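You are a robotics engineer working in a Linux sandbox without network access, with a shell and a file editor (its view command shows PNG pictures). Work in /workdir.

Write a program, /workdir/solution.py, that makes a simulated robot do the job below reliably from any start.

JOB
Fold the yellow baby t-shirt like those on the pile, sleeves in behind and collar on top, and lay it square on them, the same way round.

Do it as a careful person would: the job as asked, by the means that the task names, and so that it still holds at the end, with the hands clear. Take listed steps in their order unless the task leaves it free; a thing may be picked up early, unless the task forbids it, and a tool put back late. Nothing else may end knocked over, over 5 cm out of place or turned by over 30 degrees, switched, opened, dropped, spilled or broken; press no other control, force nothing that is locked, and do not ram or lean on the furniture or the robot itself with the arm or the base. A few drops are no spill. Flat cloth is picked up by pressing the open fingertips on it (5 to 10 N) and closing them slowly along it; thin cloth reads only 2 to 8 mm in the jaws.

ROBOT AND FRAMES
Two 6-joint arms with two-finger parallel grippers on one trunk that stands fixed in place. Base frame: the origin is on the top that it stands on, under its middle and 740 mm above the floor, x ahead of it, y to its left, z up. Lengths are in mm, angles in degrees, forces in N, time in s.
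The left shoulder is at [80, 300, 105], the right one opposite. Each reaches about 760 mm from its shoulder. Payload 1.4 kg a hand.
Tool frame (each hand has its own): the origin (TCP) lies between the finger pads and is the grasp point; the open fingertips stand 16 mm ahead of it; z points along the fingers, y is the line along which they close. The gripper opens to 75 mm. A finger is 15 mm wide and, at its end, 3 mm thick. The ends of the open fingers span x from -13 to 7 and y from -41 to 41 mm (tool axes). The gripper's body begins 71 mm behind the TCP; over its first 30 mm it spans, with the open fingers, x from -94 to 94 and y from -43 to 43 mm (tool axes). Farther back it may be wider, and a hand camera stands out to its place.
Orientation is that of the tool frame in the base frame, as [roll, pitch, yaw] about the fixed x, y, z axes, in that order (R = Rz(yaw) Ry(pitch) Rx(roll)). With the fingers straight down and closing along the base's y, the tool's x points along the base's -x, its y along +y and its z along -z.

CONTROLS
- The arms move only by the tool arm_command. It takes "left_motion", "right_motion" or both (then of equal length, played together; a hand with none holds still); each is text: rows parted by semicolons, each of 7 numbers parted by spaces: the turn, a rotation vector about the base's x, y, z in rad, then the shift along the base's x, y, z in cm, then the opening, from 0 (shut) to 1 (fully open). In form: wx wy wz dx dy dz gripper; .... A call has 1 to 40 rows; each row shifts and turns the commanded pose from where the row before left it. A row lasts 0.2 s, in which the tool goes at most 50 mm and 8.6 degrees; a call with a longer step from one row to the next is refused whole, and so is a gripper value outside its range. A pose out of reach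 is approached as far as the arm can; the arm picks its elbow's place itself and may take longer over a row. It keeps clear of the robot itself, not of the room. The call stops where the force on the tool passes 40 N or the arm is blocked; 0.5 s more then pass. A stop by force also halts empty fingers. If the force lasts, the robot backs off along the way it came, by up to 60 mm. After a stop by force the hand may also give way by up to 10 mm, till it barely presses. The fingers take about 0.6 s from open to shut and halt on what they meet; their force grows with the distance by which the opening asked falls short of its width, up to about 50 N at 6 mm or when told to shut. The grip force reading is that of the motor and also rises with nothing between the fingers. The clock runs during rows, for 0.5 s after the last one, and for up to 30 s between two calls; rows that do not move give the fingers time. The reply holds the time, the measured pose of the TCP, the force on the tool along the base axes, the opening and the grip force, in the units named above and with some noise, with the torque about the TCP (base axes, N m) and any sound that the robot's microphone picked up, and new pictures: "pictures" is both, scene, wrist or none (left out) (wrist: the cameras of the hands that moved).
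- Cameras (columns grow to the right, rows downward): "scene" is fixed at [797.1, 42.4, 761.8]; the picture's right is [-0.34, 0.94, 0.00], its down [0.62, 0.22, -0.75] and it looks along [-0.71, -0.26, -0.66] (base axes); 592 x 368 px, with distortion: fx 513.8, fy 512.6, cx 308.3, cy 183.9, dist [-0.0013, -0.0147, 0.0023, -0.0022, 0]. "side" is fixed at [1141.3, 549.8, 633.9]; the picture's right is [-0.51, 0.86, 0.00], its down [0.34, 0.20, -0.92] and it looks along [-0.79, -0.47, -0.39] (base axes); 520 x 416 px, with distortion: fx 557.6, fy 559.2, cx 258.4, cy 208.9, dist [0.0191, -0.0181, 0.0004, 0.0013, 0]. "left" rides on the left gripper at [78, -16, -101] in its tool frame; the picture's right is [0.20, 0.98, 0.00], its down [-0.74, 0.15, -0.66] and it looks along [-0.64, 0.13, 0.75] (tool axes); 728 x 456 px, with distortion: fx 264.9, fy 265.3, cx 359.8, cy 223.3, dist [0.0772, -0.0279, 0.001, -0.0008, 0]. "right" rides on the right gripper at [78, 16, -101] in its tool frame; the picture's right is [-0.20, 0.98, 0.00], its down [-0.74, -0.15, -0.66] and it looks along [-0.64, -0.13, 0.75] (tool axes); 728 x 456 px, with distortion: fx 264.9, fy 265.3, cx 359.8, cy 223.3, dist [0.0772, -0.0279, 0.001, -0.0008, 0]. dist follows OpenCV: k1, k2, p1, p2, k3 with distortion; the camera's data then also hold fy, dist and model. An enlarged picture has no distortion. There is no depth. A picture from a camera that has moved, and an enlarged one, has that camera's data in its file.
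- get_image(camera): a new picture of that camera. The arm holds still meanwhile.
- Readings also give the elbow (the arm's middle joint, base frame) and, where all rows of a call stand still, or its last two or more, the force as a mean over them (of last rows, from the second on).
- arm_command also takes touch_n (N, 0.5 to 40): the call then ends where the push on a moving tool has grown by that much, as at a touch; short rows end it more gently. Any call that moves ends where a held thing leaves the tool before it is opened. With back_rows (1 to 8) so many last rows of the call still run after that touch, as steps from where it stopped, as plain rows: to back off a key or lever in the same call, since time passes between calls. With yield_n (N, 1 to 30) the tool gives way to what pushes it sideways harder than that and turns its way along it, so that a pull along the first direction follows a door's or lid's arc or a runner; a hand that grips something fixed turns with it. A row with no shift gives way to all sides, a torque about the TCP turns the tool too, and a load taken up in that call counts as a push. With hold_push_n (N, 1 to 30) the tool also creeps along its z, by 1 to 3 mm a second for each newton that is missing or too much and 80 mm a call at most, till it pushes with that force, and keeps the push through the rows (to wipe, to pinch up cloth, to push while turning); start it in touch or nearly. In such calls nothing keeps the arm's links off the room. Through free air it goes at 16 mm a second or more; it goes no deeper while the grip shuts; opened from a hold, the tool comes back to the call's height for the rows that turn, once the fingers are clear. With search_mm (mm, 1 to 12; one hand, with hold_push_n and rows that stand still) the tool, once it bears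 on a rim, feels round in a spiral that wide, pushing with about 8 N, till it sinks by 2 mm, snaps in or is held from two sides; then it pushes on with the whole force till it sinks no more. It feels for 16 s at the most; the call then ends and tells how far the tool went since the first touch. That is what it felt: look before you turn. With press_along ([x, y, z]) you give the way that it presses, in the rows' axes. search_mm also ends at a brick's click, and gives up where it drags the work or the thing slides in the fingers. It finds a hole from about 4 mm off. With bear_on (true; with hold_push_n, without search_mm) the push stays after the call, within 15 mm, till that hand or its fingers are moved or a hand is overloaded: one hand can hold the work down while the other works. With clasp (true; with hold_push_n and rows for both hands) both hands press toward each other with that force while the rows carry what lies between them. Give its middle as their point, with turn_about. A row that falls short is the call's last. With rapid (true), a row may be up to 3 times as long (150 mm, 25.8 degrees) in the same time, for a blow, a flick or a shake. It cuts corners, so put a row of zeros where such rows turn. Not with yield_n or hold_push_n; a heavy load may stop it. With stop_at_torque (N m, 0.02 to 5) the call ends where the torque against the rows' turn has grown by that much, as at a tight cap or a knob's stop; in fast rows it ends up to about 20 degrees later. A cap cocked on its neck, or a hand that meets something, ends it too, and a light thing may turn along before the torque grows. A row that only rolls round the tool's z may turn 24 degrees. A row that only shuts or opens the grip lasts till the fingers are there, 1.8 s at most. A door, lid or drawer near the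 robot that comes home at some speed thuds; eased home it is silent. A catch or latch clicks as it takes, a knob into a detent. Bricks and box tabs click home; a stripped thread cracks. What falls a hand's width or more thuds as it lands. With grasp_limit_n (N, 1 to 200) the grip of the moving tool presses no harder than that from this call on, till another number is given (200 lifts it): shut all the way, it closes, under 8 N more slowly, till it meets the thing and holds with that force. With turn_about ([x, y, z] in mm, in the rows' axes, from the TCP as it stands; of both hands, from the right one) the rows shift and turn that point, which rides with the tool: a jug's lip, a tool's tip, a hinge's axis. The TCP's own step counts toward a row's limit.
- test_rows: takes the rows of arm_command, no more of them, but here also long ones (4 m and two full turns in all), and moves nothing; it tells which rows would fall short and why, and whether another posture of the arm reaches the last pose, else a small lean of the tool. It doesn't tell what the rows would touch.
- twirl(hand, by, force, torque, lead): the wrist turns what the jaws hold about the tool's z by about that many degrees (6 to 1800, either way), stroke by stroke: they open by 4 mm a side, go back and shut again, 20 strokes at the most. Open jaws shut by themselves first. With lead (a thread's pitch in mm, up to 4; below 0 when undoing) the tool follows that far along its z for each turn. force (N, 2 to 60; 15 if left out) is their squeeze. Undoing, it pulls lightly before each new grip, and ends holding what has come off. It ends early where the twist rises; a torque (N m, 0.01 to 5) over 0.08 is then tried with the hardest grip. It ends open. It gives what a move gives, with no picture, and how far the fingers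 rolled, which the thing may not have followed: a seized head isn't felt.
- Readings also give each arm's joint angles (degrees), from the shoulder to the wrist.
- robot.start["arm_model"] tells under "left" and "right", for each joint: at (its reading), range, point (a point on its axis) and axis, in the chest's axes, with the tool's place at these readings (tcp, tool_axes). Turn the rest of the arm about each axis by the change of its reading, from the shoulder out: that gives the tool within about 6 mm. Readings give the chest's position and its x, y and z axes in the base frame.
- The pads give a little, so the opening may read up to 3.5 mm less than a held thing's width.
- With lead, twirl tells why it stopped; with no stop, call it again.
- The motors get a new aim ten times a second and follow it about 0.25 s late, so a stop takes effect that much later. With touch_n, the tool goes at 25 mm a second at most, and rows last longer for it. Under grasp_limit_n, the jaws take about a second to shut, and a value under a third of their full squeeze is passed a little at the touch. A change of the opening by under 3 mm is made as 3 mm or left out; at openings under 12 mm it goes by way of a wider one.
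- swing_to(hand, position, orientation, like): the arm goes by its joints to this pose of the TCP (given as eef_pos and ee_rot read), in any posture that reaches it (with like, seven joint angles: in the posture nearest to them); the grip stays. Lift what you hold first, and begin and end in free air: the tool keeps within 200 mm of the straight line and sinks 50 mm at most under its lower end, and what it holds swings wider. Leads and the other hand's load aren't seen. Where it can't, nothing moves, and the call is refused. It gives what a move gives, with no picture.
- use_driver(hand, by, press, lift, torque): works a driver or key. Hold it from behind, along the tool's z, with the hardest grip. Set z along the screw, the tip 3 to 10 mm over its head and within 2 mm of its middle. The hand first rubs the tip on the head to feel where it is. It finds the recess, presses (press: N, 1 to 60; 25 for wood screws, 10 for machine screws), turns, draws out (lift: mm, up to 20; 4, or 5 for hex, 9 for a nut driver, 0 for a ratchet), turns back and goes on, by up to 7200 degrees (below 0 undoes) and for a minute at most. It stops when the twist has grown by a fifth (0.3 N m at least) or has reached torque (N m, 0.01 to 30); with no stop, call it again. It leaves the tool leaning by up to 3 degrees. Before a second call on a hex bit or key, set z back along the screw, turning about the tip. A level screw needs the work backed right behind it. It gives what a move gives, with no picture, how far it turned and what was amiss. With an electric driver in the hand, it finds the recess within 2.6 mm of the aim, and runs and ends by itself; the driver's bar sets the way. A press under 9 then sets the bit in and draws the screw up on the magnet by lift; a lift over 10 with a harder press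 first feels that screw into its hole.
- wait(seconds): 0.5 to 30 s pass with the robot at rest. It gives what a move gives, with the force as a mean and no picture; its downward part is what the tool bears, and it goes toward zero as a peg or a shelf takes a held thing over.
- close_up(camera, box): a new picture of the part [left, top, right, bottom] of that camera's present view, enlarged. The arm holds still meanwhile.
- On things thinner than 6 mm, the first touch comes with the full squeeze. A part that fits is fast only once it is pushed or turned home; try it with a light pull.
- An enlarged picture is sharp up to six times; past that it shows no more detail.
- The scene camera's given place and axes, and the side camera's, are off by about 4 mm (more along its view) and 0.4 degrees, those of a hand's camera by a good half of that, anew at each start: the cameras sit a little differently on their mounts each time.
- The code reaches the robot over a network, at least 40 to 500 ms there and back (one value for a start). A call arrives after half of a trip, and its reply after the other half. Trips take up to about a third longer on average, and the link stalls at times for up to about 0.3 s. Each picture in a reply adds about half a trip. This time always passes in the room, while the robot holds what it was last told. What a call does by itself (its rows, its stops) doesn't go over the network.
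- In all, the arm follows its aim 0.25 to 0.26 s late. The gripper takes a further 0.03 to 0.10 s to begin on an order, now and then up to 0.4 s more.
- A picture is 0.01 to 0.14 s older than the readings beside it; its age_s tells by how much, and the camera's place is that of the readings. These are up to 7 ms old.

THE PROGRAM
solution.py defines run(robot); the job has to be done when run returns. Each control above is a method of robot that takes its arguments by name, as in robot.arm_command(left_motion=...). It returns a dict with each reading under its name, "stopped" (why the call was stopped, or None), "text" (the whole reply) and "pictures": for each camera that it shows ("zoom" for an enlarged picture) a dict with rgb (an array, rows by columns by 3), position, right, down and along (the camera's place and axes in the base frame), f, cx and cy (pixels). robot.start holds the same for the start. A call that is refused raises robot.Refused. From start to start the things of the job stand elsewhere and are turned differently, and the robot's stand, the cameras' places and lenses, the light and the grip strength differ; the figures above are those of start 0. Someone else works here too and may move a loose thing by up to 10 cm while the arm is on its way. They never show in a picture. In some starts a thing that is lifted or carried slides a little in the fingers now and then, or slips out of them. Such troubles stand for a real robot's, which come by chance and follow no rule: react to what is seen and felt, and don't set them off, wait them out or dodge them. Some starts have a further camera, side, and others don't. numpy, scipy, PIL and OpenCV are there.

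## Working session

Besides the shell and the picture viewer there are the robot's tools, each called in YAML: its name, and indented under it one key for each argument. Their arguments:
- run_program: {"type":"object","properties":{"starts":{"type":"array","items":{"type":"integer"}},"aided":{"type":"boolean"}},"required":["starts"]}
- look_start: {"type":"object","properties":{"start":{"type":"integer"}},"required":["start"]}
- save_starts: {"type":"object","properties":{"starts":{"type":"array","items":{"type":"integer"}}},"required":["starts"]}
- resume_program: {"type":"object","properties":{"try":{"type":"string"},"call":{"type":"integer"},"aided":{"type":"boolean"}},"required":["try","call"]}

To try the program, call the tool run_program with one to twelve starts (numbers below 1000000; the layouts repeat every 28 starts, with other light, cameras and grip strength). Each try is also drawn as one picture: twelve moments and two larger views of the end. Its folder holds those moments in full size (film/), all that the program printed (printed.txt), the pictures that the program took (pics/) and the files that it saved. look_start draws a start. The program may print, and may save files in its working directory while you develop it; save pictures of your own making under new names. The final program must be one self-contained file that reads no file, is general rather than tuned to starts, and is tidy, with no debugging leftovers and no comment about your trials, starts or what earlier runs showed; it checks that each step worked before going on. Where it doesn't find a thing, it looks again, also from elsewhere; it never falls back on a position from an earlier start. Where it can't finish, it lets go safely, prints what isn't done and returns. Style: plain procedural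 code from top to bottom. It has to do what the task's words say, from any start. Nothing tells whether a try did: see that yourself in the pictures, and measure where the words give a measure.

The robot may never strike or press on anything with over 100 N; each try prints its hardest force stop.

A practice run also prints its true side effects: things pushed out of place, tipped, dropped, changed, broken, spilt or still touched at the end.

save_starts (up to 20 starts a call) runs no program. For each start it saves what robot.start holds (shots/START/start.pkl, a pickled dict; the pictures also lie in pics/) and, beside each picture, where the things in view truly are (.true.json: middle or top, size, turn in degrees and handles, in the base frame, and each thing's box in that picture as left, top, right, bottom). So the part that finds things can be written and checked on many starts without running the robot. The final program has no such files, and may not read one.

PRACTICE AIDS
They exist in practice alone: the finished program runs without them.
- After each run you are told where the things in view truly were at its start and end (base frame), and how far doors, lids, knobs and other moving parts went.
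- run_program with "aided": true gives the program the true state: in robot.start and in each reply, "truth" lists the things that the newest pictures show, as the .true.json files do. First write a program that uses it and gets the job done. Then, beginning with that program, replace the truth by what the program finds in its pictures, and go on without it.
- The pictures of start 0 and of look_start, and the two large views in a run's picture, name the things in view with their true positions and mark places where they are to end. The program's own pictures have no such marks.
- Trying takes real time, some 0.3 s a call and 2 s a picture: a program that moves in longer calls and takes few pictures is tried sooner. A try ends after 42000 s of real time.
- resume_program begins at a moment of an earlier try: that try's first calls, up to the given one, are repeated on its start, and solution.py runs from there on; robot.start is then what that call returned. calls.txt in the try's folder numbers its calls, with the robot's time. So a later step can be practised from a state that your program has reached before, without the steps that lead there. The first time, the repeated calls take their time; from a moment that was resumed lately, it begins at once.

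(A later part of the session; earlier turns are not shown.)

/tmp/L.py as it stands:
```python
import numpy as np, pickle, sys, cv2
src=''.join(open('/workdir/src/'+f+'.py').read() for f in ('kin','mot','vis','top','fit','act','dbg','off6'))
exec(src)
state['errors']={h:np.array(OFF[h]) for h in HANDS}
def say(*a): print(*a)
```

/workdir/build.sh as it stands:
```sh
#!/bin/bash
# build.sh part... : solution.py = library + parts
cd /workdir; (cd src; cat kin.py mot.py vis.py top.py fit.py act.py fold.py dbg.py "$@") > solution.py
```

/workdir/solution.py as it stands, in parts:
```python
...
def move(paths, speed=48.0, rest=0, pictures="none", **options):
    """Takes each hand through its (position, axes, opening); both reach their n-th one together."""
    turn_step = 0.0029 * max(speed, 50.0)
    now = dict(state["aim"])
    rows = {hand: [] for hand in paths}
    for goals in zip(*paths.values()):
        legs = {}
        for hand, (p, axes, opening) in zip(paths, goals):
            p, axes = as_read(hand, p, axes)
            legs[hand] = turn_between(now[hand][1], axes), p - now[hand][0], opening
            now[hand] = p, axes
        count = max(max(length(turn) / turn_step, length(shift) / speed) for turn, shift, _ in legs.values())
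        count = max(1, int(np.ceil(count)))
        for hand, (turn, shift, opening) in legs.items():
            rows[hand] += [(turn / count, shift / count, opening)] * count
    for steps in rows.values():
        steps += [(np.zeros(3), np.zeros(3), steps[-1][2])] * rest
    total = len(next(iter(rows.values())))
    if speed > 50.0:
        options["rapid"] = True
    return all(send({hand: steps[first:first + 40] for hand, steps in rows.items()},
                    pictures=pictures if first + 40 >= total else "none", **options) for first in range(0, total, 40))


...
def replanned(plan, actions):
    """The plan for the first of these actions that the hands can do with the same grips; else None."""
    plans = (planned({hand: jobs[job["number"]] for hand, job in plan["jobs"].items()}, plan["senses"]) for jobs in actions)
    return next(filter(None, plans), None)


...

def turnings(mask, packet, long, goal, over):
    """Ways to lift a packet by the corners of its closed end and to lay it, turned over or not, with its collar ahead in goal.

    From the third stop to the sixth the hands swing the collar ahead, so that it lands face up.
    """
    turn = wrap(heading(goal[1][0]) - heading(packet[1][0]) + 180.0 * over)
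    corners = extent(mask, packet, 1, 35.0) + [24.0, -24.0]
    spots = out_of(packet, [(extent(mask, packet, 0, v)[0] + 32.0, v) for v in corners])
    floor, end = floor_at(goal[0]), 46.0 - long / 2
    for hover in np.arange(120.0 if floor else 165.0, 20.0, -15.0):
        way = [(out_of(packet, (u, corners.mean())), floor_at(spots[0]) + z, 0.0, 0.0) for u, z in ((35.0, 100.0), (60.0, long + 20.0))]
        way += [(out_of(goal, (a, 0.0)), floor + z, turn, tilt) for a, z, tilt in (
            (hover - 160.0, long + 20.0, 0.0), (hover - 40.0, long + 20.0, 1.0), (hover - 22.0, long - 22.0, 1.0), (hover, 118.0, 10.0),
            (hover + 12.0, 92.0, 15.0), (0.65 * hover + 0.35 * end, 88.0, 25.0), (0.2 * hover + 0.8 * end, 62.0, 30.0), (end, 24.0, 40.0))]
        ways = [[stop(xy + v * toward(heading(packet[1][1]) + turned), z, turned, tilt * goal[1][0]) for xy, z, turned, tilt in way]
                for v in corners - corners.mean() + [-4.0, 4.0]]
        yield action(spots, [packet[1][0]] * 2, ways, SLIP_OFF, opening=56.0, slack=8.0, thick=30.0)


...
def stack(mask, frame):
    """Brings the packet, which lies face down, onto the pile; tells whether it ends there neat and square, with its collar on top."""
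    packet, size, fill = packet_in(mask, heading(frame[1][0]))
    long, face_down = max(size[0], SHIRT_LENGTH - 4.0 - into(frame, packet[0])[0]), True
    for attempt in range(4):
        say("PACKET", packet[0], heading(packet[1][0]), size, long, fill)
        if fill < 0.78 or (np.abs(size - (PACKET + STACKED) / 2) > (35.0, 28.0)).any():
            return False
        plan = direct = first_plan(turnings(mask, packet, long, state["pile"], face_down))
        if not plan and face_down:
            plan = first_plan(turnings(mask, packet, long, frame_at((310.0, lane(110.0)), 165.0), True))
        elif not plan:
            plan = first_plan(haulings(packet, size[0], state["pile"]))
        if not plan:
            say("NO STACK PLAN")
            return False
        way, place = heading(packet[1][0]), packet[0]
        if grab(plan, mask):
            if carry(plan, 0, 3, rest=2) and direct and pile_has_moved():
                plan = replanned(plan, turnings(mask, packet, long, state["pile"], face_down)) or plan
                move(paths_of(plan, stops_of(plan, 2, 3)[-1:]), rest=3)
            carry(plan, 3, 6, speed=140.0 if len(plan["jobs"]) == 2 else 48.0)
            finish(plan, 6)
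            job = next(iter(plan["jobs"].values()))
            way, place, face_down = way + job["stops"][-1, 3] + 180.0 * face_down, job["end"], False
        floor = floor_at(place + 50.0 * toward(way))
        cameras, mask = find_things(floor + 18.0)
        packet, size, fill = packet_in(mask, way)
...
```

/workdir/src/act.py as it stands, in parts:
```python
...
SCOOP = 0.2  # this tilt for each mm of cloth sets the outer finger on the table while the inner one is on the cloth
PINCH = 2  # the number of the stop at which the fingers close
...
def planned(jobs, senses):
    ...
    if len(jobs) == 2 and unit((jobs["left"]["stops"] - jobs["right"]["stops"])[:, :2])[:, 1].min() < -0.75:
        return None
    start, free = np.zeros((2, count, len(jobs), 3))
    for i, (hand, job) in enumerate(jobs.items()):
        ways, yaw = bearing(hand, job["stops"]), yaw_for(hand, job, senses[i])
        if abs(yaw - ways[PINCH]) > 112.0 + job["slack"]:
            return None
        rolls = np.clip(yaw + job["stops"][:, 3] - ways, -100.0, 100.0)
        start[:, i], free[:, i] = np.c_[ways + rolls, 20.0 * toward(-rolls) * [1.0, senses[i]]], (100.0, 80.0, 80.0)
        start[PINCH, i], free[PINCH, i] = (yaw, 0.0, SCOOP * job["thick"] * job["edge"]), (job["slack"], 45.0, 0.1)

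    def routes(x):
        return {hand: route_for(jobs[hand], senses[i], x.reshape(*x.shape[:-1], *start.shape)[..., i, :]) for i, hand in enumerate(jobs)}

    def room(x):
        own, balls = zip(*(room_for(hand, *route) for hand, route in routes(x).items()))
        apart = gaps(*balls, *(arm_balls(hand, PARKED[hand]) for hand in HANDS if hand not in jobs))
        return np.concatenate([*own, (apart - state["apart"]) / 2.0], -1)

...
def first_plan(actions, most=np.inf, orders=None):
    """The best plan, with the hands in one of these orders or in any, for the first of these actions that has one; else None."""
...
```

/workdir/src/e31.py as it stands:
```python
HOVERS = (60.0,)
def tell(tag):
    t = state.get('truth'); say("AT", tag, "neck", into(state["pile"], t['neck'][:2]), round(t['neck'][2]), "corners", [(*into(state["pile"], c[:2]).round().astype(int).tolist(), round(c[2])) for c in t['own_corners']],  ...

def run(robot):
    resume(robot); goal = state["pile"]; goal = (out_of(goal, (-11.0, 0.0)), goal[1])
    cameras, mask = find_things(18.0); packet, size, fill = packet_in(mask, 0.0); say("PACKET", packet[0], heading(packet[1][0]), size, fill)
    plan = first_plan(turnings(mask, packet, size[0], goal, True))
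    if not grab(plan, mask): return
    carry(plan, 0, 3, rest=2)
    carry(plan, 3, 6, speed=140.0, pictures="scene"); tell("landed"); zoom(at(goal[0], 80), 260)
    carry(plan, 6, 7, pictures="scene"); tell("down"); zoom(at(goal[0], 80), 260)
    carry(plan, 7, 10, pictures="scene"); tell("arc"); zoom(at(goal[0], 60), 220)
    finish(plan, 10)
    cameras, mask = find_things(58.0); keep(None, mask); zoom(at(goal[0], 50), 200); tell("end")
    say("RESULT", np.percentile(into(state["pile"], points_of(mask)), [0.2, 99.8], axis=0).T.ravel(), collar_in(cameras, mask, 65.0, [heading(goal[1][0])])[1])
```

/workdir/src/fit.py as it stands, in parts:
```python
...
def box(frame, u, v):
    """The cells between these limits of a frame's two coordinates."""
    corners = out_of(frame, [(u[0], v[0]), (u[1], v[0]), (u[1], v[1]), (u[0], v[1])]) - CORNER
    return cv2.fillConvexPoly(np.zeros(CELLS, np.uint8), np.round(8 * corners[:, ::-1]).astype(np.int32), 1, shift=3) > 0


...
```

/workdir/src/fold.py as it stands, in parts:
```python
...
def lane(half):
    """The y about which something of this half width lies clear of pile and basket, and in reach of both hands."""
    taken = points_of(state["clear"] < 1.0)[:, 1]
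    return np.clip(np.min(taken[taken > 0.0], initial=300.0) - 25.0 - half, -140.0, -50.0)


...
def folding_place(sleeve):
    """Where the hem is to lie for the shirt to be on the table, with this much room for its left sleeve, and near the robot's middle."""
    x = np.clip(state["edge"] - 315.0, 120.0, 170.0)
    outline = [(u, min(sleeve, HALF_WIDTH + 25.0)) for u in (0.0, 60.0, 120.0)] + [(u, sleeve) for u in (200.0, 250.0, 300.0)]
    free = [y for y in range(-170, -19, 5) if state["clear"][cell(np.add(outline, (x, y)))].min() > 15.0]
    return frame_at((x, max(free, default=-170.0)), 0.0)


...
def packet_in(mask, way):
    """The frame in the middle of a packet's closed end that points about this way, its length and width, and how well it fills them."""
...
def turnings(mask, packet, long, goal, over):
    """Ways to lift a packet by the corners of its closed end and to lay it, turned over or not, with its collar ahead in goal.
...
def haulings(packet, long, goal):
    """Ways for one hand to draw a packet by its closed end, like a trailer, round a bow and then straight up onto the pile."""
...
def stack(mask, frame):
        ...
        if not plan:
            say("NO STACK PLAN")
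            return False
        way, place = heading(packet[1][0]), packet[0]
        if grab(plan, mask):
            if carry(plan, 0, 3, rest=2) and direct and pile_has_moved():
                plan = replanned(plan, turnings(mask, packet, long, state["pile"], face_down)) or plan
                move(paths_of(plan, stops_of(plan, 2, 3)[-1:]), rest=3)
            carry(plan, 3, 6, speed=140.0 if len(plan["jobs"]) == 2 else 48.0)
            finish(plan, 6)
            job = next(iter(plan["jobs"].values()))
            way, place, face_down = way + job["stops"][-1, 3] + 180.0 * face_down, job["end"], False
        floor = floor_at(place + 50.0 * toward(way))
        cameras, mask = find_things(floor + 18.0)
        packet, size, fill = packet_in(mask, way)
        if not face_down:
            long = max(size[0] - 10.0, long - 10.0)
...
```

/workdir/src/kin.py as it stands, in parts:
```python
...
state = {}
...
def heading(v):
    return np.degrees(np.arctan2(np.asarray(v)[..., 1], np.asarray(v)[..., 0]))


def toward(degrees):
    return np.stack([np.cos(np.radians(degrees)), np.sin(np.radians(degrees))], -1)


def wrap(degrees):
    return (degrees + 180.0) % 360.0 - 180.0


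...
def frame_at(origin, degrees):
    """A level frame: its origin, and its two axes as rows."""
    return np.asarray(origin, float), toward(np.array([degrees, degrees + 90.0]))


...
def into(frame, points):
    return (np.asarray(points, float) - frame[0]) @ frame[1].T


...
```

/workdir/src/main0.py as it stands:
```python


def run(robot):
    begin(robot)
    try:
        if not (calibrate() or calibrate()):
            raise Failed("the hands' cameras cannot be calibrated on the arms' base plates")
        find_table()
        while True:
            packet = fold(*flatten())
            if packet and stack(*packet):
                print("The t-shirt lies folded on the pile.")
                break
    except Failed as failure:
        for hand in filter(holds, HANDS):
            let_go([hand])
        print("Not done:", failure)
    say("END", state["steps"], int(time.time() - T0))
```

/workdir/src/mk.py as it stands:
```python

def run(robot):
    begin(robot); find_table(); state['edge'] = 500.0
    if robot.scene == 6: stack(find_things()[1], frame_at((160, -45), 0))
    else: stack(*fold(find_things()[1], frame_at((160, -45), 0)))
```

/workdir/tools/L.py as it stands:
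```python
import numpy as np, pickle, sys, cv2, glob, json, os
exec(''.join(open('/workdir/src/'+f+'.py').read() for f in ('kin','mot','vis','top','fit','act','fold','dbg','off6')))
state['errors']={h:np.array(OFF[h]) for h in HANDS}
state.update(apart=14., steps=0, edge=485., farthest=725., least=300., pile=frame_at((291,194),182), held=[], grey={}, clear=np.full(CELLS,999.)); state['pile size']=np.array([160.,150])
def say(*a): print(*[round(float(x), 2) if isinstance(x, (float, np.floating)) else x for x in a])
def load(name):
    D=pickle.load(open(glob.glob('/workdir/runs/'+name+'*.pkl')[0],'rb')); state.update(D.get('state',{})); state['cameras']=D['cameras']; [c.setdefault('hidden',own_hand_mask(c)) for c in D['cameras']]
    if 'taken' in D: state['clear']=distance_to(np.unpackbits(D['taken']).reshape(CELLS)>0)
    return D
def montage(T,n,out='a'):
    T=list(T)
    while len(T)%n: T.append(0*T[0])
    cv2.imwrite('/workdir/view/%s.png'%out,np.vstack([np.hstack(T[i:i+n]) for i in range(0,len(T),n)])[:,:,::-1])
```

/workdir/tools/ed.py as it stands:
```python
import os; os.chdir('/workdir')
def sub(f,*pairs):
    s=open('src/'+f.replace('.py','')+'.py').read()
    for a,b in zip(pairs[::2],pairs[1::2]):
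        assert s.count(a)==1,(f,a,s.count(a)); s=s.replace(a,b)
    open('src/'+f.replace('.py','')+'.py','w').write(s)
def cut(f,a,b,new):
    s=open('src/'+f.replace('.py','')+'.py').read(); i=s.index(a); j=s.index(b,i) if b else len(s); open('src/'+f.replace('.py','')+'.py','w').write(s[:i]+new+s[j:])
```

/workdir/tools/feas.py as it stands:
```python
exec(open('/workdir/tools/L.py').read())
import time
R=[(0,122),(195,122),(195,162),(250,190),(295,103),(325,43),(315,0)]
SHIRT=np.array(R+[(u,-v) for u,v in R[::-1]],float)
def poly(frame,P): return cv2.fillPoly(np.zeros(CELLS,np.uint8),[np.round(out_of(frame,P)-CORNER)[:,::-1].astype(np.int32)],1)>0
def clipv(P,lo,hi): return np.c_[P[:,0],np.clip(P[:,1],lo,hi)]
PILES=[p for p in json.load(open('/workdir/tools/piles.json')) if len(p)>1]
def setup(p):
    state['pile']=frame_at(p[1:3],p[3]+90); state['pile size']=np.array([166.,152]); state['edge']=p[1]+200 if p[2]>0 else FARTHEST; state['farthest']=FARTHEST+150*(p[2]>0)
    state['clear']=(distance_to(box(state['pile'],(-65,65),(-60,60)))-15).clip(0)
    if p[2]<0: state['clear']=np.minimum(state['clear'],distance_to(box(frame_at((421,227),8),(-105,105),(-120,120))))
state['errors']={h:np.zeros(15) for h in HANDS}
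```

```bash
cd /workdir; python3 - <<'E'
exec(open('/workdir/tools/ed.py').read())
sub('act','''        start[PINCH, i], free[PINCH, i] = (yaw, 0.0, SCOOP * job["thick"] * job["edge"]), (job["slack"], 45.0, 0.1)
''','''        start[PINCH, i, ::2], free[PINCH, i] = (yaw, SCOOP * job["thick"] * job["edge"]), (job["slack"], 32.0, 0.1)
''')
E
python3 /tmp/t.py | head -10 | sed 's/np.float64//g; s/np.int64//g'; OMP_NUM_THREADS=1 OPENBLAS_NUM_THREADS=1 timeout 570 python3 tools/tf.py 2 4 5 10 11 12 24 25 27 2>&1 | tail -30
```

```text
(array([325., -45.]), array([[ 1.,  0.],
       [-0.,  1.]])) [158. 152.]
[357. -97.] [357.   7.] -0.0 [((-1.0, 1.0), 3154, (-15.0), (12))] False
[357. -97.] [357.   7.] -0.0 [((-1.0, 1.0), 2024, (-9.0), (12))] False
[357. -97.] [357.   7.] -0.0 [((-1.0, 1.0), 305, (-1.0), (12))] False
[357. -97.] [357.   7.] -0.0 [((-1.0, 1.0), 134, (5.0), (2))] True
[357. -97.] [357.   7.] -15.0 [((-1.0, 1.0), 56, (5.0), (2))] True
[357. -97.] [357.   7.] -15.0 [((-1.0, 1.0), 42, (5.0), (2))] True
[357. -97.] [357.   7.] -15.0 [((-1.0, 1.0), 49, (4.0), (12))] True
[357. -97.] [357.   7.] -15.0 [((-1.0, 1.0), 42, (5.0), (2))] True
 2 [259 213  91] | h 90 c221 [10  6  8] [123  45  30] 0s | h 90 c233 [11  9 10] [123  45  41] 0s | h 90 c274 [13 14 18] [123  45  52] 0s
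 4 [232 225  95] | h 45 c148 [14  7  8] [123  45  30] 1s | h 45 c152 [12  7  8] [121  45  41] 1s | h 45 c143 [13  7  9] [122  45  52] 1s
 5 [239 199  91] | h 75 c219 [10  7  7] [122  45  30] 0s | h 75 c213 [11  7 10] [122  45  40] 0s | h 75 c224 [14 10  9] [122  45  52] 0s
10 [223 217  90] | h 45 c146 [10  7  8] [122  45  30] 1s | h 45 c161 [11  6  8] [122  45  41] 1s | h 45 c178 [12  7 10] [123  45  52] 1s
11 [244 263  98] | h 60 c188 [15 10 12] [122  45  30] 1s | h 60 c198 [14  8  9] [122  45  41] 1s | h 60 c212 [14  9 14] [123  45  52] 1s
12 [224 141  90] | h120 c123 [10  8  7] [120  45  29] 0s | h120 c109 [10  7  7] [120  45  40] 0s | h120 c112 [10  7  9] [120  45  52] 0s
24 [276 258  96] | h 90 c185 [13  8  8] [122  45  30] 0s | h 90 c187 [14  8  8] [123  45  41] 0s | h 90 c195 [14  9 12] [122  45  52] 0s
25 [237 199  90] | h 75 c246 [11  6  7] [122  45  29] 0s | h 60 c138 [11  8  9] [122  45  41] 0s | h 75 c227 [12  9  8] [123  45  52] 0s
27 [252 256  95] | h 75 c239 [13  7  8] [122  45  30] 0s | h 75 c251 [14  9  9] [123  45  41] 1s | h 75 c280 [13  8 12] [123  45  52] 0s
```

```bash
cd /workdir; python3 - <<'E'
exec(open('/workdir/tools/ed.py').read())
sub('act','''        start[PINCH, i, ::2], free[PINCH, i] = (yaw, SCOOP * job["thick"] * job["edge"]), (job["slack"], 32.0, 0.1)
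''','''        start[PINCH, i], free[PINCH, i] = (yaw, 10.0, SCOOP * job["thick"] * job["edge"]), (job["slack"], 37.0, 0.1)
''')
sub('fold','speed=140.0 if','speed=148.0 if')
E
python3 /tmp/t.py | head -10 | sed 's/np.float64//g; s/np.int64//g'; OMP_NUM_THREADS=1 OPENBLAS_NUM_THREADS=1 timeout 570 python3 tools/tf.py 2 4 5 10 11 12 24 25 27 2>&1 | tail -30;  ./build.sh mk.py; for n in 11 10; do PLACE=160,-45 SCENE=6 timeout 300 python3 tools/mock.py $n | tail -3; grep -A1 'pile now' /tmp/mock/log.txt | head -5 | cut -c1-150; done
```

```text
(array([325., -45.]), array([[ 1.,  0.],
       [-0.,  1.]])) [158. 152.]
[357. -97.] [357.   7.] -0.0 [((-1.0, 1.0), 4061, (-14.0), (11))] False
[357. -97.] [357.   7.] -0.0 [((-1.0, 1.0), 1416, (-8.0), (12))] False
[357. -97.] [357.   7.] -0.0 [((-1.0, 1.0), 633, (0.0), (12))] False
[357. -97.] [357.   7.] -0.0 [((-1.0, 1.0), 129, (5.0), (2))] True
[357. -97.] [357.   7.] -15.0 [((-1.0, 1.0), 55, (5.0), (2))] True
[357. -97.] [357.   7.] -15.0 [((-1.0, 1.0), 45, (5.0), (2))] True
[357. -97.] [357.   7.] -15.0 [((-1.0, 1.0), 49, (5.0), (2))] True
[357. -97.] [357.   7.] -15.0 [((-1.0, 1.0), 46, (5.0), (2))] True
 2 [259 213  91] | h 90 c191 [11  6  8] [123  45  30] 0s | h 75 c148 [11  7  8] [122  45  41] 0s | h 90 c221 [11  9 10] [123  45  52] 0s
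 4 [232 225  95] | h 45 c145 [12  7  7] [122  45  30] 0s | h 45 c146 [13  7  8] [122  45  41] 1s | h 45 c163 [13  9  9] [122  45  52] 1s
 5 [239 199  91] | h 75 c222 [12 11 11] [123  45  30] 0s | h 75 c316 [13 11 13] [122  45  41] 0s | h 75 c233 [11 11 18] [122  45  52] 0s
10 [223 217  90] | h 45 c147 [9 7 8] [122  45  30] 1s | h 45 c152 [10  8  9] [122  45  41] 1s | h 45 c166 [11  8 11] [122  45  52] 1s
11 [244 263  98] | h 60 c184 [13  8 10] [122  45  30] 1s | h 60 c198 [14  9 12] [123  45  41] 1s | h 60 c198 [15  8 11] [123  45  52] 1s
12 [224 141  90] | h120 c101 [ 8  9 32] [121  46  32] 0s | h120 c107 [11 12 27] [121  45  42] 0s | h120 c105 [10 12 25] [121  45  53] 0s
24 [276 258  96] | h 90 c179 [14  9  8] [122  45  30] 0s | h 90 c174 [14  8 10] [122  45  41] 0s | h 90 c193 [14 10 13] [122  45  52] 0s
25 [237 199  90] | h 75 c225 [12  8 17] [123  45  30] 0s | h 75 c234 [11 10 10] [123  45  41] 0s | h 75 c279 [13  9 16] [123  45  52] 0s
27 [252 256  95] | h 75 c250 [13  8 12] [122  45  30] 0s | h 75 c297 [16 11 10] [122  45  41] 1s | h 75 c264 [16 11 15] [124  45  51] 0s
mock 11 t 39 held 13 calls 13
  pile now [244. 260.] -172.1 [14138, 16109, 16293]
  t25.5 real3 n4 r [193 200 169] lag[ 0  0 -5] F[0 0 0] w4.0/10 | l [178 311 167] lag[ 0  0 -5] F[0 0 0] w4.0/10  
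mock 10 t 37 held 11 calls 13
  pile now [219. 228.] -179.96 [17277, 23056, 13448]
  t24.3 real3 n3 r [178 160 169] lag[ 0  0 -5] F[0 0 0] w4.0/10 | l [178 272 167] lag[ 0  0 -5] F[0 0 0] w4.0/10  
```

```bash
cd /workdir; sed 's/^    for steps in rows.values():/    if speed > 120: print([[(round(np.degrees(length(t))), round(length(s))) for t, s, o in r] for r in rows.values()])\n&/' -i solution.py; PLACE=160,-45 SCENE=6 timeout 300 python3 tools/mock.py 11 | tail -3
```

```text
[[(19, 56), (19, 56), (14, 44), (9, 24)], [(10, 61), (10, 61), (6, 45), (9, 27)]]
mock 11 t 39 held 13 calls 13
```

```bash
cd /workdir; cat > tools/tw.py <<'E'
exec(open('/workdir/tools/feas.py').read())
def show(plan):
    for h,j in plan['jobs'].items():
        P,A=plan['routes'][h]; m=j['marks']
        y=A[:,:,1]*np.sign(A[PINCH,:2,1]@j['inward']); tw=wrap(heading(y)-heading(j['inward'])-j['stops'][:,3])
        z=A[:,:,2]
        print(' ',h[0],'twist',tw[m],'\n     outw',np.degrees(np.arctan2(z[m,0],-z[m,2])),'\n     side',np.degrees(np.arctan2(z[m,1],-z[m,2])))
for p in [p for p in PILES if str(p[0]) in sys.argv[1:]]:
    setup(p); pl=folding_place(120.0); long=173
    fr=frame_at(pl[0],0); P=np.c_[np.maximum(SHIRT[:,0],325-long),clipv(SHIRT,-76,76)[:,1]]
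    mask=poly(fr,P); packet,size,fill=packet_in(mask,0.0)
    n=0
    for jobs in turnings(mask,packet,long,state['pile'],True):
        plan=first_plan([jobs])
        if plan:
            J=list(plan['jobs'].values()); S=np.mean([j['stops'] for j in J],0)
            print(p[0],'hover',round(into(state['pile'],S[J[0]['marks'][6],:2])[0]),round(plan['cost'])); show(plan); n+=1
            if n>1: break
E
python3 tools/tw.py 1 11 5 | tr -d '.'
```

```text
1 hover 120 125
  r twist [ 6  8 15  9 12 14 16 19 23 25 26] 
     outw [  2   2   6  10  -2  -7 -15 -23 -26 -27 -30] 
     side [35 33 30 38 31 26 24 27 27 32 35]
  l twist [ -5  -4  -1  -2   0  -2  -5  -6 -12 -21 -27] 
     outw [  4   5  14  26  32  25  19  12   4  -8 -16] 
     side [-23 -24 -24 -24 -31 -29 -28 -23 -22 -24 -25]
1 hover 105 104
  r twist [ 6  7  9  8 14 14 17 19 23 26 27] 
     outw [  2   2   6   8  -3  -7 -14 -20 -28 -34 -40] 
     side [35 35 33 41 34 31 29 30 32 38 44]
  l twist [ -5  -5  -3  -1   0  -3  -6  -8 -11 -17 -22] 
     outw [  3   5  11  25  31  24  17  11   2  -8 -16] 
     side [-23 -23 -23 -24 -29 -27 -25 -23 -21 -23 -25]
5 hover 75 231
  r twist [ 6  8 14 16 23 25 26 26 27 25 29] 
     outw [  2   2   3   9  -1  -8 -19 -31 -33 -31 -39] 
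     side [32 30 30 41 34 29 31 38 39 39 40]
  l twist [ -5  -4   2   8  13  19  31  78  20  -3 -18] 
     outw [  4   4  11  26  35  30  26  23   5  -6 -17] 
     side [-24 -27 -25 -21 -25 -23 -22  -3 -14 -16 -20]
5 hover 60 127
  r twist [ 6  7 10  7 11 12 14 16 20 23 28] 
     outw [  2   2   4  10   0  -4 -11 -19 -27 -34 -41] 
     side [35 34 32 44 38 35 34 36 37 39 41]
  l twist [ -6  -5  -3   5  11  10  10   8   1  -8 -17] 
     outw [  3   4   7  23  33  27  22  17   5  -7 -17] 
     side [-23 -23 -24 -23 -22 -20 -18 -16 -13 -15 -17]
11 hover 60 193
  r twist [ 6  7 15 12 20 20 20 20 24 25 29] 
     outw [  2   2   3  11  -5  -9 -17 -25 -31 -35 -41] 
     side [34 33 32 54 45 39 37 40 41 46 49]
  l twist [ -5  -4   2   6  10  15  25  38  15  -1 -11] 
     outw [  3   5  12  28  38  33  31  22   8  -4 -15] 
     side [-25 -25 -22  -3  -6  -6  -6  -2  -4  -7  -9]
11 hover 45 157
  r twist [ 6  7 12  6 17 19 22 23 26 26 29] 
     outw [  2   2   5  15  -5  -9 -17 -23 -31 -36 -42] 
     side [33 32 30 56 48 43 40 39 41 47 50]
  l twist [-5 -4 -1  5 10 12 16 18 11  2 -7] 
     outw [  3   4   8  27  35  29  26  20   7  -5 -16] 
     side [-25 -25 -24 -11  -5  -5  -5  -3  -3  -5  -7]
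```

```bash
cd /workdir; python3 - <<'E'
exec(open('/workdir/tools/ed.py').read())
sub('act','''        start[:, i], free[:, i] = np.c_[ways + rolls, 20.0 * toward(-rolls) * [1.0, senses[i]]], (100.0, 80.0, 80.0)
''','''        start[:, i], free[:, i] = np.c_[ways + rolls, 20.0 * toward(-rolls) * [1.0, senses[i]]], (min(3.0 * job["slack"], 100.0), 80.0, 80.0)
''')
E
python3 tools/tw.py 11 5 | tr -d '.' | grep -v 'outw\|side';  OMP_NUM_THREADS=1 OPENBLAS_NUM_THREADS=1 timeout 570 python3 tools/tf.py 2>&1 | tail -30 | sed 's/\[12[0-9] [^]]*\] [0-9]s//g'
cat > tools/hf.py <<'E'
exec(open('/workdir/tools/feas.py').read())
for p in [p for p in PILES if p[2]<0]:
  setup(p)
  for dh in (-10,0,10):
    g=frame_at((310.0, lane(110.0)), 165.0+dh); mask=box(g,(-90,90),(-80,80)); packet,size,fill=packet_in(mask,165.)
    plan=first_plan(haulings(packet,size[0],state['pile']))
    if plan:
        for h,j in plan['jobs'].items():
            P,A=plan['routes'][h]; m=j['marks']; y=A[:,:,1]*np.sign(A[PINCH,:2,1]@j['inward']); tw=wrap(heading(y)-heading(j['inward'])-j['stops'][:,3])
            print(p[0],h,round(plan['cost']),tw[m],j['stops'][-1,3].round())
    else: print(p[0],None)
E
python3 tools/hf.py
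```

```text
5 hover 75 194
  r twist [ 6  6  6  5 11 14 14 16 18 14 17] 
  l twist [-4 -1  3  2  9  9 14 19  6  1 -0] 
5 hover 60 123
  r twist [ 6  6  6  5  9 12 15 16 19 19 22] 
  l twist [-4 -3  1  1  5  5  7  8  5  1 -2] 
11 hover 60 207
  r twist [ 6  6  7  1  9  8 14 19 19 19 20] 
  l twist [-5 -2  4  3  3  8 16 26  9  1 -4] 
11 hover 45 149
  r twist [ 6  6  7  2 13 14 18 20 20 21 23] 
  l twist [-4 -3  1  3  6  8 12 15  9  2 -3] 
 0 [265 149  90] | h120 c 83 [6 7 6]  | h120 c 94 [13  8  8]  | h120 c 97 [10  7 10] 
 1 [275 183  97] | h120 c110 [11  7  7]  | h120 c122 [14  7  8]  | h120 c122 [13  7  9] 
 2 [259 213  91] | h 90 c189 [11 10  8]  | h 90 c184 [11  6  7]  | h 90 c192 [12  7 10] 
 3 [320 184  92] | h120 c104 [8 8 7]  | h120 c110 [10  7  7]  | h120 c116 [10  7 10] 
 4 [232 225  95] | h 45 c134 [12  6  8]  | h 45 c140 [14  7  7]  | h 45 c163 [14  9  9] 
 5 [239 199  91] | h 75 c177 [11  8 10]  | h 75 c178 [11  8  8]  | h 75 c201 [13  7 13] 
 6 [275 166  95] | h120 c 88 [9 7 7]  | h120 c 99 [11  7  8]  | h120 c100 [12  7  9] 
 7 [ 125 -557  -89] | h165 c 70 [4 2 6]  | h165 c 61 [3 2 6]  | h165 c 64 [4 2 6] 
 8 [270 173  87] | h120 c147 [10  7  8]  | h120 c157 [11  8  7]  | h120 c167 [13  8  8] 
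 9 [288 192  90] | h120 c127 [10  6  7]  | h120 c146 [11  7  8]  | h120 c146 [11  7  8] 
10 [223 217  90] | h 45 c148 [11  8  9]  | h 45 c171 [12  8  8]  | h 45 c158 [12  8 10] 
11 [244 263  98] | h 60 c188 [15  8 11]  | h 60 c232 [14 11 11]  | h 60 c254 [17 10 11] 
12 [224 141  90] | h105 c 71 [7 8 6]  | h105 c 74 [7 7 8]  | h105 c 79 [ 9  7 10] 
13 [300 166  94] | h120 c 95 [10  8  6]  | h120 c 94 [10  7  7]  | h120 c101 [10  7 10] 
14 [ 186 -504  -82] | h165 c 70 [4 2 6]  | h165 c 61 [3 2 6]  | h165 c 64 [4 2 6] 
15 [287 167  95] | h120 c 95 [10  8  7]  | h120 c 87 [8 7 7]  | h120 c107 [12  7 10] 
16 [300 190  89] | h120 c120 [7 7 7]  | h120 c130 [9 7 7]  | h120 c135 [10  6  8] 
17 [270 141  95] | h120 c 63 [6 8 6]  | h120 c 66 [7 8 8]  | h120 c 77 [11  8 11] 
18 [275 144  87] | h120 c 86 [6 7 6]  | h120 c 93 [7 8 7]  | h120 c 97 [8 7 9] 
19 [ 139 -537  -86] | h165 c 70 [4 2 6]  | h165 c 61 [3 2 6]  | h165 c 64 [4 2 6] 
20 [302 163  85] | h120 c117 [7 7 6]  | h120 c112 [7 7 7]  | h120 c123 [ 9  7 10] 
21 [306 208  90] | h120 c142 [10  8  8]  | h120 c138 [12  6  7]  | h120 c144 [11  7 10] 
22 [279 180  96] | h120 c 95 [8 7 7]  | h120 c103 [10  6  7]  | h120 c106 [10  6  9] 
24 [276 258  96] | h 90 c263 [33 11  8]  | h 90 c208 [13  9 10]  | h 90 c205 [17  9 11] 
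25 [237 199  90] | h 75 c199 [11  9 11]  | h 75 c181 [11  9  6]  | h 75 c198 [13  9 12] 
26 [328 161  92] | h120 c 88 [6 8 6]  | h120 c105 [12  8  7]  | h120 c102 [11  7 10] 
27 [252 256  95] | h 60 c157 [21  9  8]  | h 60 c150 [13  7  8]  | h 60 c162 [14  8  9] 
7 right 3 [3. 3. 3. 3. 3. 3. 3. 3. 3. 3. 3. 3. 3. 3. 4. 6.] -154.0
7 right 3 [3. 3. 3. 3. 3. 3. 3. 3. 3. 3. 3. 3. 3. 3. 4. 5.] -164.0
7 right 3 [1. 1. 1. 1. 1. 1. 1. 1. 1. 1. 1. 1. 1. 1. 2. 3.] -174.0
14 right 4 [ 1.  1.  0.  0. -0. -1. -1. -2. -2. -1. -1. -1. -0.  0.  2.  4.] -147.0
14 right 4 [ 1.  1.  0. -0. -0. -1. -1. -1. -1. -1. -0. -0.  0.  1.  2.  4.] -157.0
14 right 5 [ 1.  1.  0. -0. -1. -1. -1. -1. -1. -1. -1. -0.  1.  1.  2.  4.] -167.0
19 right 3 [3. 3. 3. 3. 3. 3. 3. 3. 3. 3. 3. 3. 3. 3. 4. 6.] -151.0
19 right 3 [3. 2. 2. 2. 1. 1. 1. 0. 1. 1. 1. 1. 2. 2. 3. 5.] -161.0
19 right 3 [3. 3. 4. 4. 4. 3. 3. 3. 3. 3. 3. 4. 4. 4. 5. 6.] -171.0
```

```bash
cd /workdir; python3 - <<'E'
exec(open('/workdir/tools/ed.py').read())
sub('fold','''        plan = direct = first_plan(turnings(mask, packet, long, state["pile"], face_down))
        if not plan and face_down:
            plan = first_plan(turnings(mask, packet, long, frame_at((310.0, lane(110.0)), 165.0), True))
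''','''        ways = partial(turnings, mask, packet, long, face_down)
        plan = direct = first_plan(ways(state["pile"]), 180.0) or first_plan(ways(state["pile"]))
        if not plan and face_down:
            plan = first_plan(ways(frame_at((310.0, lane(110.0)), 165.0)))
''','replanned(plan, turnings(mask, packet, long, state["pile"], face_down))','replanned(plan, ways(state["pile"]))',
'def turnings(mask, packet, long, goal, over):','def turnings(mask, packet, long, over, goal):','np.arange(120.0 if floor','np.arange(105.0 if floor')
E
sed -i "s/turnings(mask,packet,long,\(.*\),True)/turnings(mask,packet,long,True,\1)/" tools/tf.py tools/tw.py; grep -n turnings tools/tf.py tools/tw.py src/e31.py| cut -c1-160;  ./build.sh mk.py; for n in 11 10 7; do PLACE=160,-45 SCENE=3 timeout 300 python3 tools/mock.py $n | tail -3; grep -A1 'pile now' /tmp/mock/log.txt | head -5 | cut -c1-150; done; ./build.sh main0.py; python3 -c "
import ast;ast.parse(open('/workdir/solution.py').read())"; tail -20 solution.py | head -5
```

```text
tools/tf.py:10:        t=time.time(); plan=first_plan(turnings(mask,packet,long,True,goal))
tools/tw.py:13:    for jobs in turnings(mask,packet,long,True,state['pile']):
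src/e31.py:8:    plan = first_plan(turnings(mask, packet, size[0], goal, True))
mock 11 t 103 held 33 calls 39
  pile now [243. 257.] -171.95 [16264, 24086, 5407]
  t91.3 real7 n3 r [208 205 170] lag[ 0  0 -5] F[0 0 0] w4.0/10 | l [193 310 166] lag[ 0  0 -5] F[0 0 0] w4.0/10  
mock 10 t 103 held 33 calls 39
  pile now [220. 223.] 179.96 [16764, 21200, 12510]
  t90.5 real8 n3 r [178 163 169] lag[ 0  0 -5] F[0 0 0] w4.0/10 | l [178 269 167] lag[ 0  0 -5] F[0 0 0] w4.0/10  
mock 7 t 130 held 46 calls 49
    u, v = np.clip(u, r * 1.25, w - r * 1.25), np.clip(v, r, h - r)
    return state['robot'].close_up(camera=cam, box=[int(u - r * 1.25), int(v - r), int(u + r * 1.25), int(v + r)])


def run(robot):
```

run_program:
  starts: [57,60,61,63,65,66,67,68,75,79,80,83]
  aided: true

```text
start 57: the program ran to its end; ended at 317 s after 105 calls; force stops 0; side effects: none; picture: runs/066_start57/film.png
truly, at the start (base frame, mm): baby t-shirt middle [275.0, -188.0, 28.0], its own corners (two of the hem, then the upper outer ends) [[289.0, -161.0, 1.0], [252.0, -150.0, 1.0], [228.0, -229.0, 1.0], [308.0, -94.0, 24.0]], the middle of its top edge [350.0, -219.0, 8.0], 25% lying open; folded baby t-shirt middle [275.0, 183.0, 30.0], turned 97.0 degrees; folded baby t-shirt middle [278.0, 181.0, 10.0], turned 94.0 degrees
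truly, at the end (base frame, mm): baby t-shirt middle [274.0, 185.0, 54.0], its own corners (two of the hem, then the upper outer ends) [[236.0, 92.0, 44.0], [223.0, 226.0, 45.0], [217.0, 232.0, 48.0], [265.0, 156.0, 45.0]], the middle of its top edge [182.0, 178.0, 24.0], 29% lying open
The t-shirt lies folded on the pile.

start 60: the program ran to its end; ended at 288 s after 111 calls; force stops 0; side effects: none; picture: runs/066_start60/film.png
truly, at the start (base frame, mm): baby t-shirt middle [229.0, -179.0, 28.0], its own corners (two of the hem, then the upper outer ends) [[258.0, -170.0, 1.0], [240.0, -137.0, 1.0], [167.0, -174.0, 1.0], [320.0, -138.0, 24.0]], the middle of its top edge [259.0, -254.0, 8.0], 25% lying open; folded baby t-shirt middle [232.0, 225.0, 30.0], turned 95.0 degrees; folded baby t-shirt middle [236.0, 223.0, 10.0], turned 93.0 degrees
truly, at the end (base frame, mm): baby t-shirt middle [247.0, 219.0, 56.0], its own corners (two of the hem, then the upper outer ends) [[227.0, 196.0, 46.0], [241.0, 325.0, 26.0], [214.0, 233.0, 46.0], [208.0, 199.0, 41.0]], the middle of its top edge [143.0, 189.0, 41.0], 32% lying open
The t-shirt lies folded on the pile.

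start 61: the program ran to its end; ended at 553 s after 174 calls; force stops 0; side effects: none; picture: runs/066_start61/film.png
truly, at the start (base frame, mm): baby t-shirt middle [190.0, -110.0, 28.0], its own corners (two of the hem, then the upper outer ends) [[212.0, -88.0, 1.0], [180.0, -67.0, 1.0], [134.0, -135.0, 1.0], [250.0, -30.0, 24.0]], the middle of its top edge [253.0, -161.0, 8.0], 25% lying open; folded baby t-shirt middle [239.0, 199.0, 30.0], turned 91.0 degrees; folded baby t-shirt middle [242.0, 196.0, 10.0], turned 89.0 degrees
truly, at the end (base frame, mm): baby t-shirt middle [218.0, -112.0, 13.0], its own corners (two of the hem, then the upper outer ends) [[196.0, 48.0, 2.0], [261.0, -46.0, 15.0], [213.0, -306.0, 17.0], [251.0, -15.0, 22.0]], the middle of its top edge [310.0, -186.0, 21.0], 38% lying open
Not done: practice time is up

start 63: the program ran to its end; ended at 537 s after 161 calls; force stops 0; side effects: none; picture: runs/066_start63/film.png
truly, at the start (base frame, mm): baby t-shirt middle [222.0, -182.0, 28.0], its own corners (two of the hem, then the upper outer ends) [[193.0, -193.0, 1.0], [214.0, -225.0, 1.0], [284.0, -182.0, 1.0], [135.0, -231.0, 24.0]], the middle of its top edge [185.0, -110.0, 8.0], 25% lying open; shallow wash basket middle [421.0, 227.0, 28.0], turned -82.0 degrees; folded baby t-shirt middle [125.0, -557.0, 30.0], turned -89.0 degrees; folded baby t-shirt middle [121.0, -555.0, 10.0], turned -91.0 degrees
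truly, at the end (base frame, mm): baby t-shirt middle [283.0, -59.0, 17.0], its own corners (two of the hem, then the upper outer ends) [[310.0, -154.0, 8.0], [315.0, -76.0, 35.0], [372.0, -43.0, 20.0], [236.0, -197.0, 1.0]], the middle of its top edge [312.0, -104.0, 3.0], 33% lying open
Not done: practice time is up

start 65: the program ran to its end; ended at 600 s after 220 calls; force stops 0; side effects: none; picture: runs/066_start65/film.png
truly, at the start (base frame, mm): baby t-shirt middle [275.0, -191.0, 28.0], its own corners (two of the hem, then the upper outer ends) [[300.0, -172.0, 1.0], [271.0, -147.0, 1.0], [216.0, -209.0, 1.0], [345.0, -119.0, 24.0]], the middle of its top edge [332.0, -249.0, 8.0], 25% lying open; folded baby t-shirt middle [288.0, 192.0, 30.0], turned 90.0 degrees; folded baby t-shirt middle [292.0, 189.0, 10.0], turned 87.0 degrees
truly, at the end (base frame, mm): baby t-shirt middle [333.0, -126.0, 6.0], its own corners (two of the hem, then the upper outer ends) [[167.0, -240.0, 10.0], [162.0, -84.0, 10.0], [390.0, -94.0, 21.0], [437.0, -298.0, 5.0]], the middle of its top edge [490.0, -88.0, 2.0], 74% lying open
Not done: practice time is up

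start 66: the program ran to its end; ended at 516 s after 193 calls; force stops 0; side effects: none; picture: runs/066_start66/film.png
truly, at the start (base frame, mm): baby t-shirt middle [198.0, -125.0, 28.0], its own corners (two of the hem, then the upper outer ends) [[227.0, -113.0, 1.0], [205.0, -81.0, 1.0], [137.0, -127.0, 1.0], [284.0, -73.0, 24.0]], the middle of its top edge [238.0, -196.0, 8.0], 25% lying open; folded baby t-shirt middle [223.0, 217.0, 30.0], turned 90.0 degrees; folded baby t-shirt middle [226.0, 215.0, 10.0], turned 88.0 degrees
truly, at the end (base frame, mm): baby t-shirt middle [285.0, -164.0, 15.0], its own corners (two of the hem, then the upper outer ends) [[285.0, -188.0, 29.0], [305.0, -193.0, 1.0], [266.0, -308.0, 3.0], [332.0, 12.0, 11.0]], the middle of its top edge [359.0, -197.0, 29.0], 40% lying open
Not done: practice time is up

start 67: the program ran to its end; ended at 529 s after 198 calls; force stops 0; side effects: none; picture: runs/066_start67/film.png
truly, at the start (base frame, mm): baby t-shirt middle [274.0, -42.0, 28.0], its own corners (two of the hem, then the upper outer ends) [[299.0, -23.0, 1.0], [270.0, 2.0, 1.0], [214.0, -59.0, 1.0], [345.0, 29.0, 24.0]], the middle of its top edge [329.0, -101.0, 8.0], 25% lying open; folded baby t-shirt middle [244.0, 263.0, 30.0], turned 98.0 degrees; folded baby t-shirt middle [248.0, 261.0, 10.0], turned 95.0 degrees
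truly, at the end (base frame, mm): baby t-shirt middle [307.0, -197.0, 14.0], its own corners (two of the hem, then the upper outer ends) [[281.0, -352.0, 17.0], [312.0, -265.0, 28.0], [321.0, 9.0, 12.0], [337.0, -352.0, 4.0]], the middle of its top edge [347.0, -146.0, 2.0], 40% lying open
Not done: practice time is up

start 68: the program ran to its end; ended at 538 s after 177 calls; force stops 0; side effects: none; picture: runs/066_start68/film.png
truly, at the start (base frame, mm): baby t-shirt middle [194.0, -146.0, 28.0], its own corners (two of the hem, then the upper outer ends) [[225.0, -142.0, 1.0], [212.0, -106.0, 1.0], [134.0, -131.0, 1.0], [290.0, -119.0, 24.0]], the middle of its top edge [213.0, -225.0, 8.0], 25% lying open; folded baby t-shirt middle [224.0, 141.0, 30.0], turned 90.0 degrees; folded baby t-shirt middle [227.0, 138.0, 10.0], turned 88.0 degrees
truly, at the end (base frame, mm): baby t-shirt middle [285.0, -186.0, 14.0], its own corners (two of the hem, then the upper outer ends) [[287.0, -168.0, 2.0], [337.0, -357.0, 7.0], [244.0, -345.0, 6.0], [293.0, 11.0, 5.0]], the middle of its top edge [228.0, -172.0, 2.0], 54% lying open
Not done: practice time is up

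start 75: the program ran to its end; ended at 496 s after 174 calls; force stops 0; side effects: none; picture: runs/066_start75/film.png
truly, at the start (base frame, mm): baby t-shirt middle [217.0, -186.0, 28.0], its own corners (two of the hem, then the upper outer ends) [[189.0, -200.0, 1.0], [214.0, -230.0, 1.0], [278.0, -179.0, 1.0], [136.0, -244.0, 24.0]], the middle of its top edge [172.0, -119.0, 8.0], 25% lying open; shallow wash basket middle [394.0, 261.0, 28.0], turned -79.0 degrees; folded baby t-shirt middle [139.0, -537.0, 30.0], turned -86.0 degrees; folded baby t-shirt middle [135.0, -535.0, 10.0], turned -88.0 degrees
truly, at the end (base frame, mm): baby t-shirt middle [146.0, -551.0, 51.0], its own corners (two of the hem, then the upper outer ends) [[220.0, -507.0, 31.0], [204.0, -586.0, 47.0], [195.0, -564.0, 48.0], [197.0, -439.0, 1.0]], the middle of its top edge [229.0, -588.0, 49.0], 33% lying open
Not done: practice time is up

start 79: the program ran to its end; ended at 566 s after 179 calls; force stops 0; side effects: none; picture: runs/066_start79/film.png
truly, at the start (base frame, mm): baby t-shirt middle [191.0, -113.0, 28.0], its own corners (two of the hem, then the upper outer ends) [[165.0, -131.0, 1.0], [194.0, -156.0, 1.0], [250.0, -96.0, 1.0], [119.0, -182.0, 24.0]], the middle of its top edge [137.0, -52.0, 8.0], 25% lying open; shallow wash basket middle [423.0, 254.0, 28.0], turned -84.0 degrees; folded baby t-shirt middle [100.0, -519.0, 30.0], turned -91.0 degrees; folded baby t-shirt middle [96.0, -516.0, 10.0], turned -93.0 degrees
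truly, at the end (base frame, mm): baby t-shirt middle [303.0, -138.0, 7.0], its own corners (two of the hem, then the upper outer ends) [[196.0, 32.0, 26.0], [429.0, 29.0, 16.0], [451.0, -203.0, 2.0], [184.0, -215.0, 1.0]], the middle of its top edge [311.0, -240.0, 2.0], 81% lying open
Not done: practice time is up

start 80: the program ran to its end; ended at 312 s after 117 calls; force stops 0; side effects: none; picture: runs/066_start80/film.png
truly, at the start (base frame, mm): baby t-shirt middle [302.0, -123.0, 28.0], its own corners (two of the hem, then the upper outer ends) [[323.0, -100.0, 1.0], [290.0, -81.0, 1.0], [247.0, -152.0, 1.0], [358.0, -40.0, 24.0]], the middle of its top edge [368.0, -171.0, 8.0], 25% lying open; folded baby t-shirt middle [276.0, 258.0, 30.0], turned 96.0 degrees; folded baby t-shirt middle [280.0, 256.0, 10.0], turned 93.0 degrees
truly, at the end (base frame, mm): baby t-shirt middle [275.0, 265.0, 55.0], its own corners (two of the hem, then the upper outer ends) [[242.0, 215.0, 42.0], [231.0, 351.0, 29.0], [272.0, 303.0, 45.0], [270.0, 217.0, 68.0]], the middle of its top edge [178.0, 256.0, 24.0], 29% lying open
The t-shirt lies folded on the pile.

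start 83: the program ran to its end; ended at 311 s after 129 calls; force stops 0; side effects: none; picture: runs/066_start83/film.png
truly, at the start (base frame, mm): baby t-shirt middle [275.0, -105.0, 28.0], its own corners (two of the hem, then the upper outer ends) [[306.0, -98.0, 1.0], [288.0, -63.0, 1.0], [214.0, -99.0, 1.0], [368.0, -67.0, 24.0]], the middle of its top edge [304.0, -181.0, 8.0], 25% lying open; folded baby t-shirt middle [252.0, 256.0, 30.0], turned 95.0 degrees; folded baby t-shirt middle [256.0, 254.0, 10.0], turned 93.0 degrees
truly, at the end (base frame, mm): baby t-shirt middle [253.0, 259.0, 56.0], its own corners (two of the hem, then the upper outer ends) [[211.0, 224.0, 47.0], [208.0, 330.0, 46.0], [247.0, 304.0, 47.0], [225.0, 232.0, 49.0]], the middle of its top edge [154.0, 238.0, 21.0], 30% lying open
The t-shirt lies folded on the pile.
```

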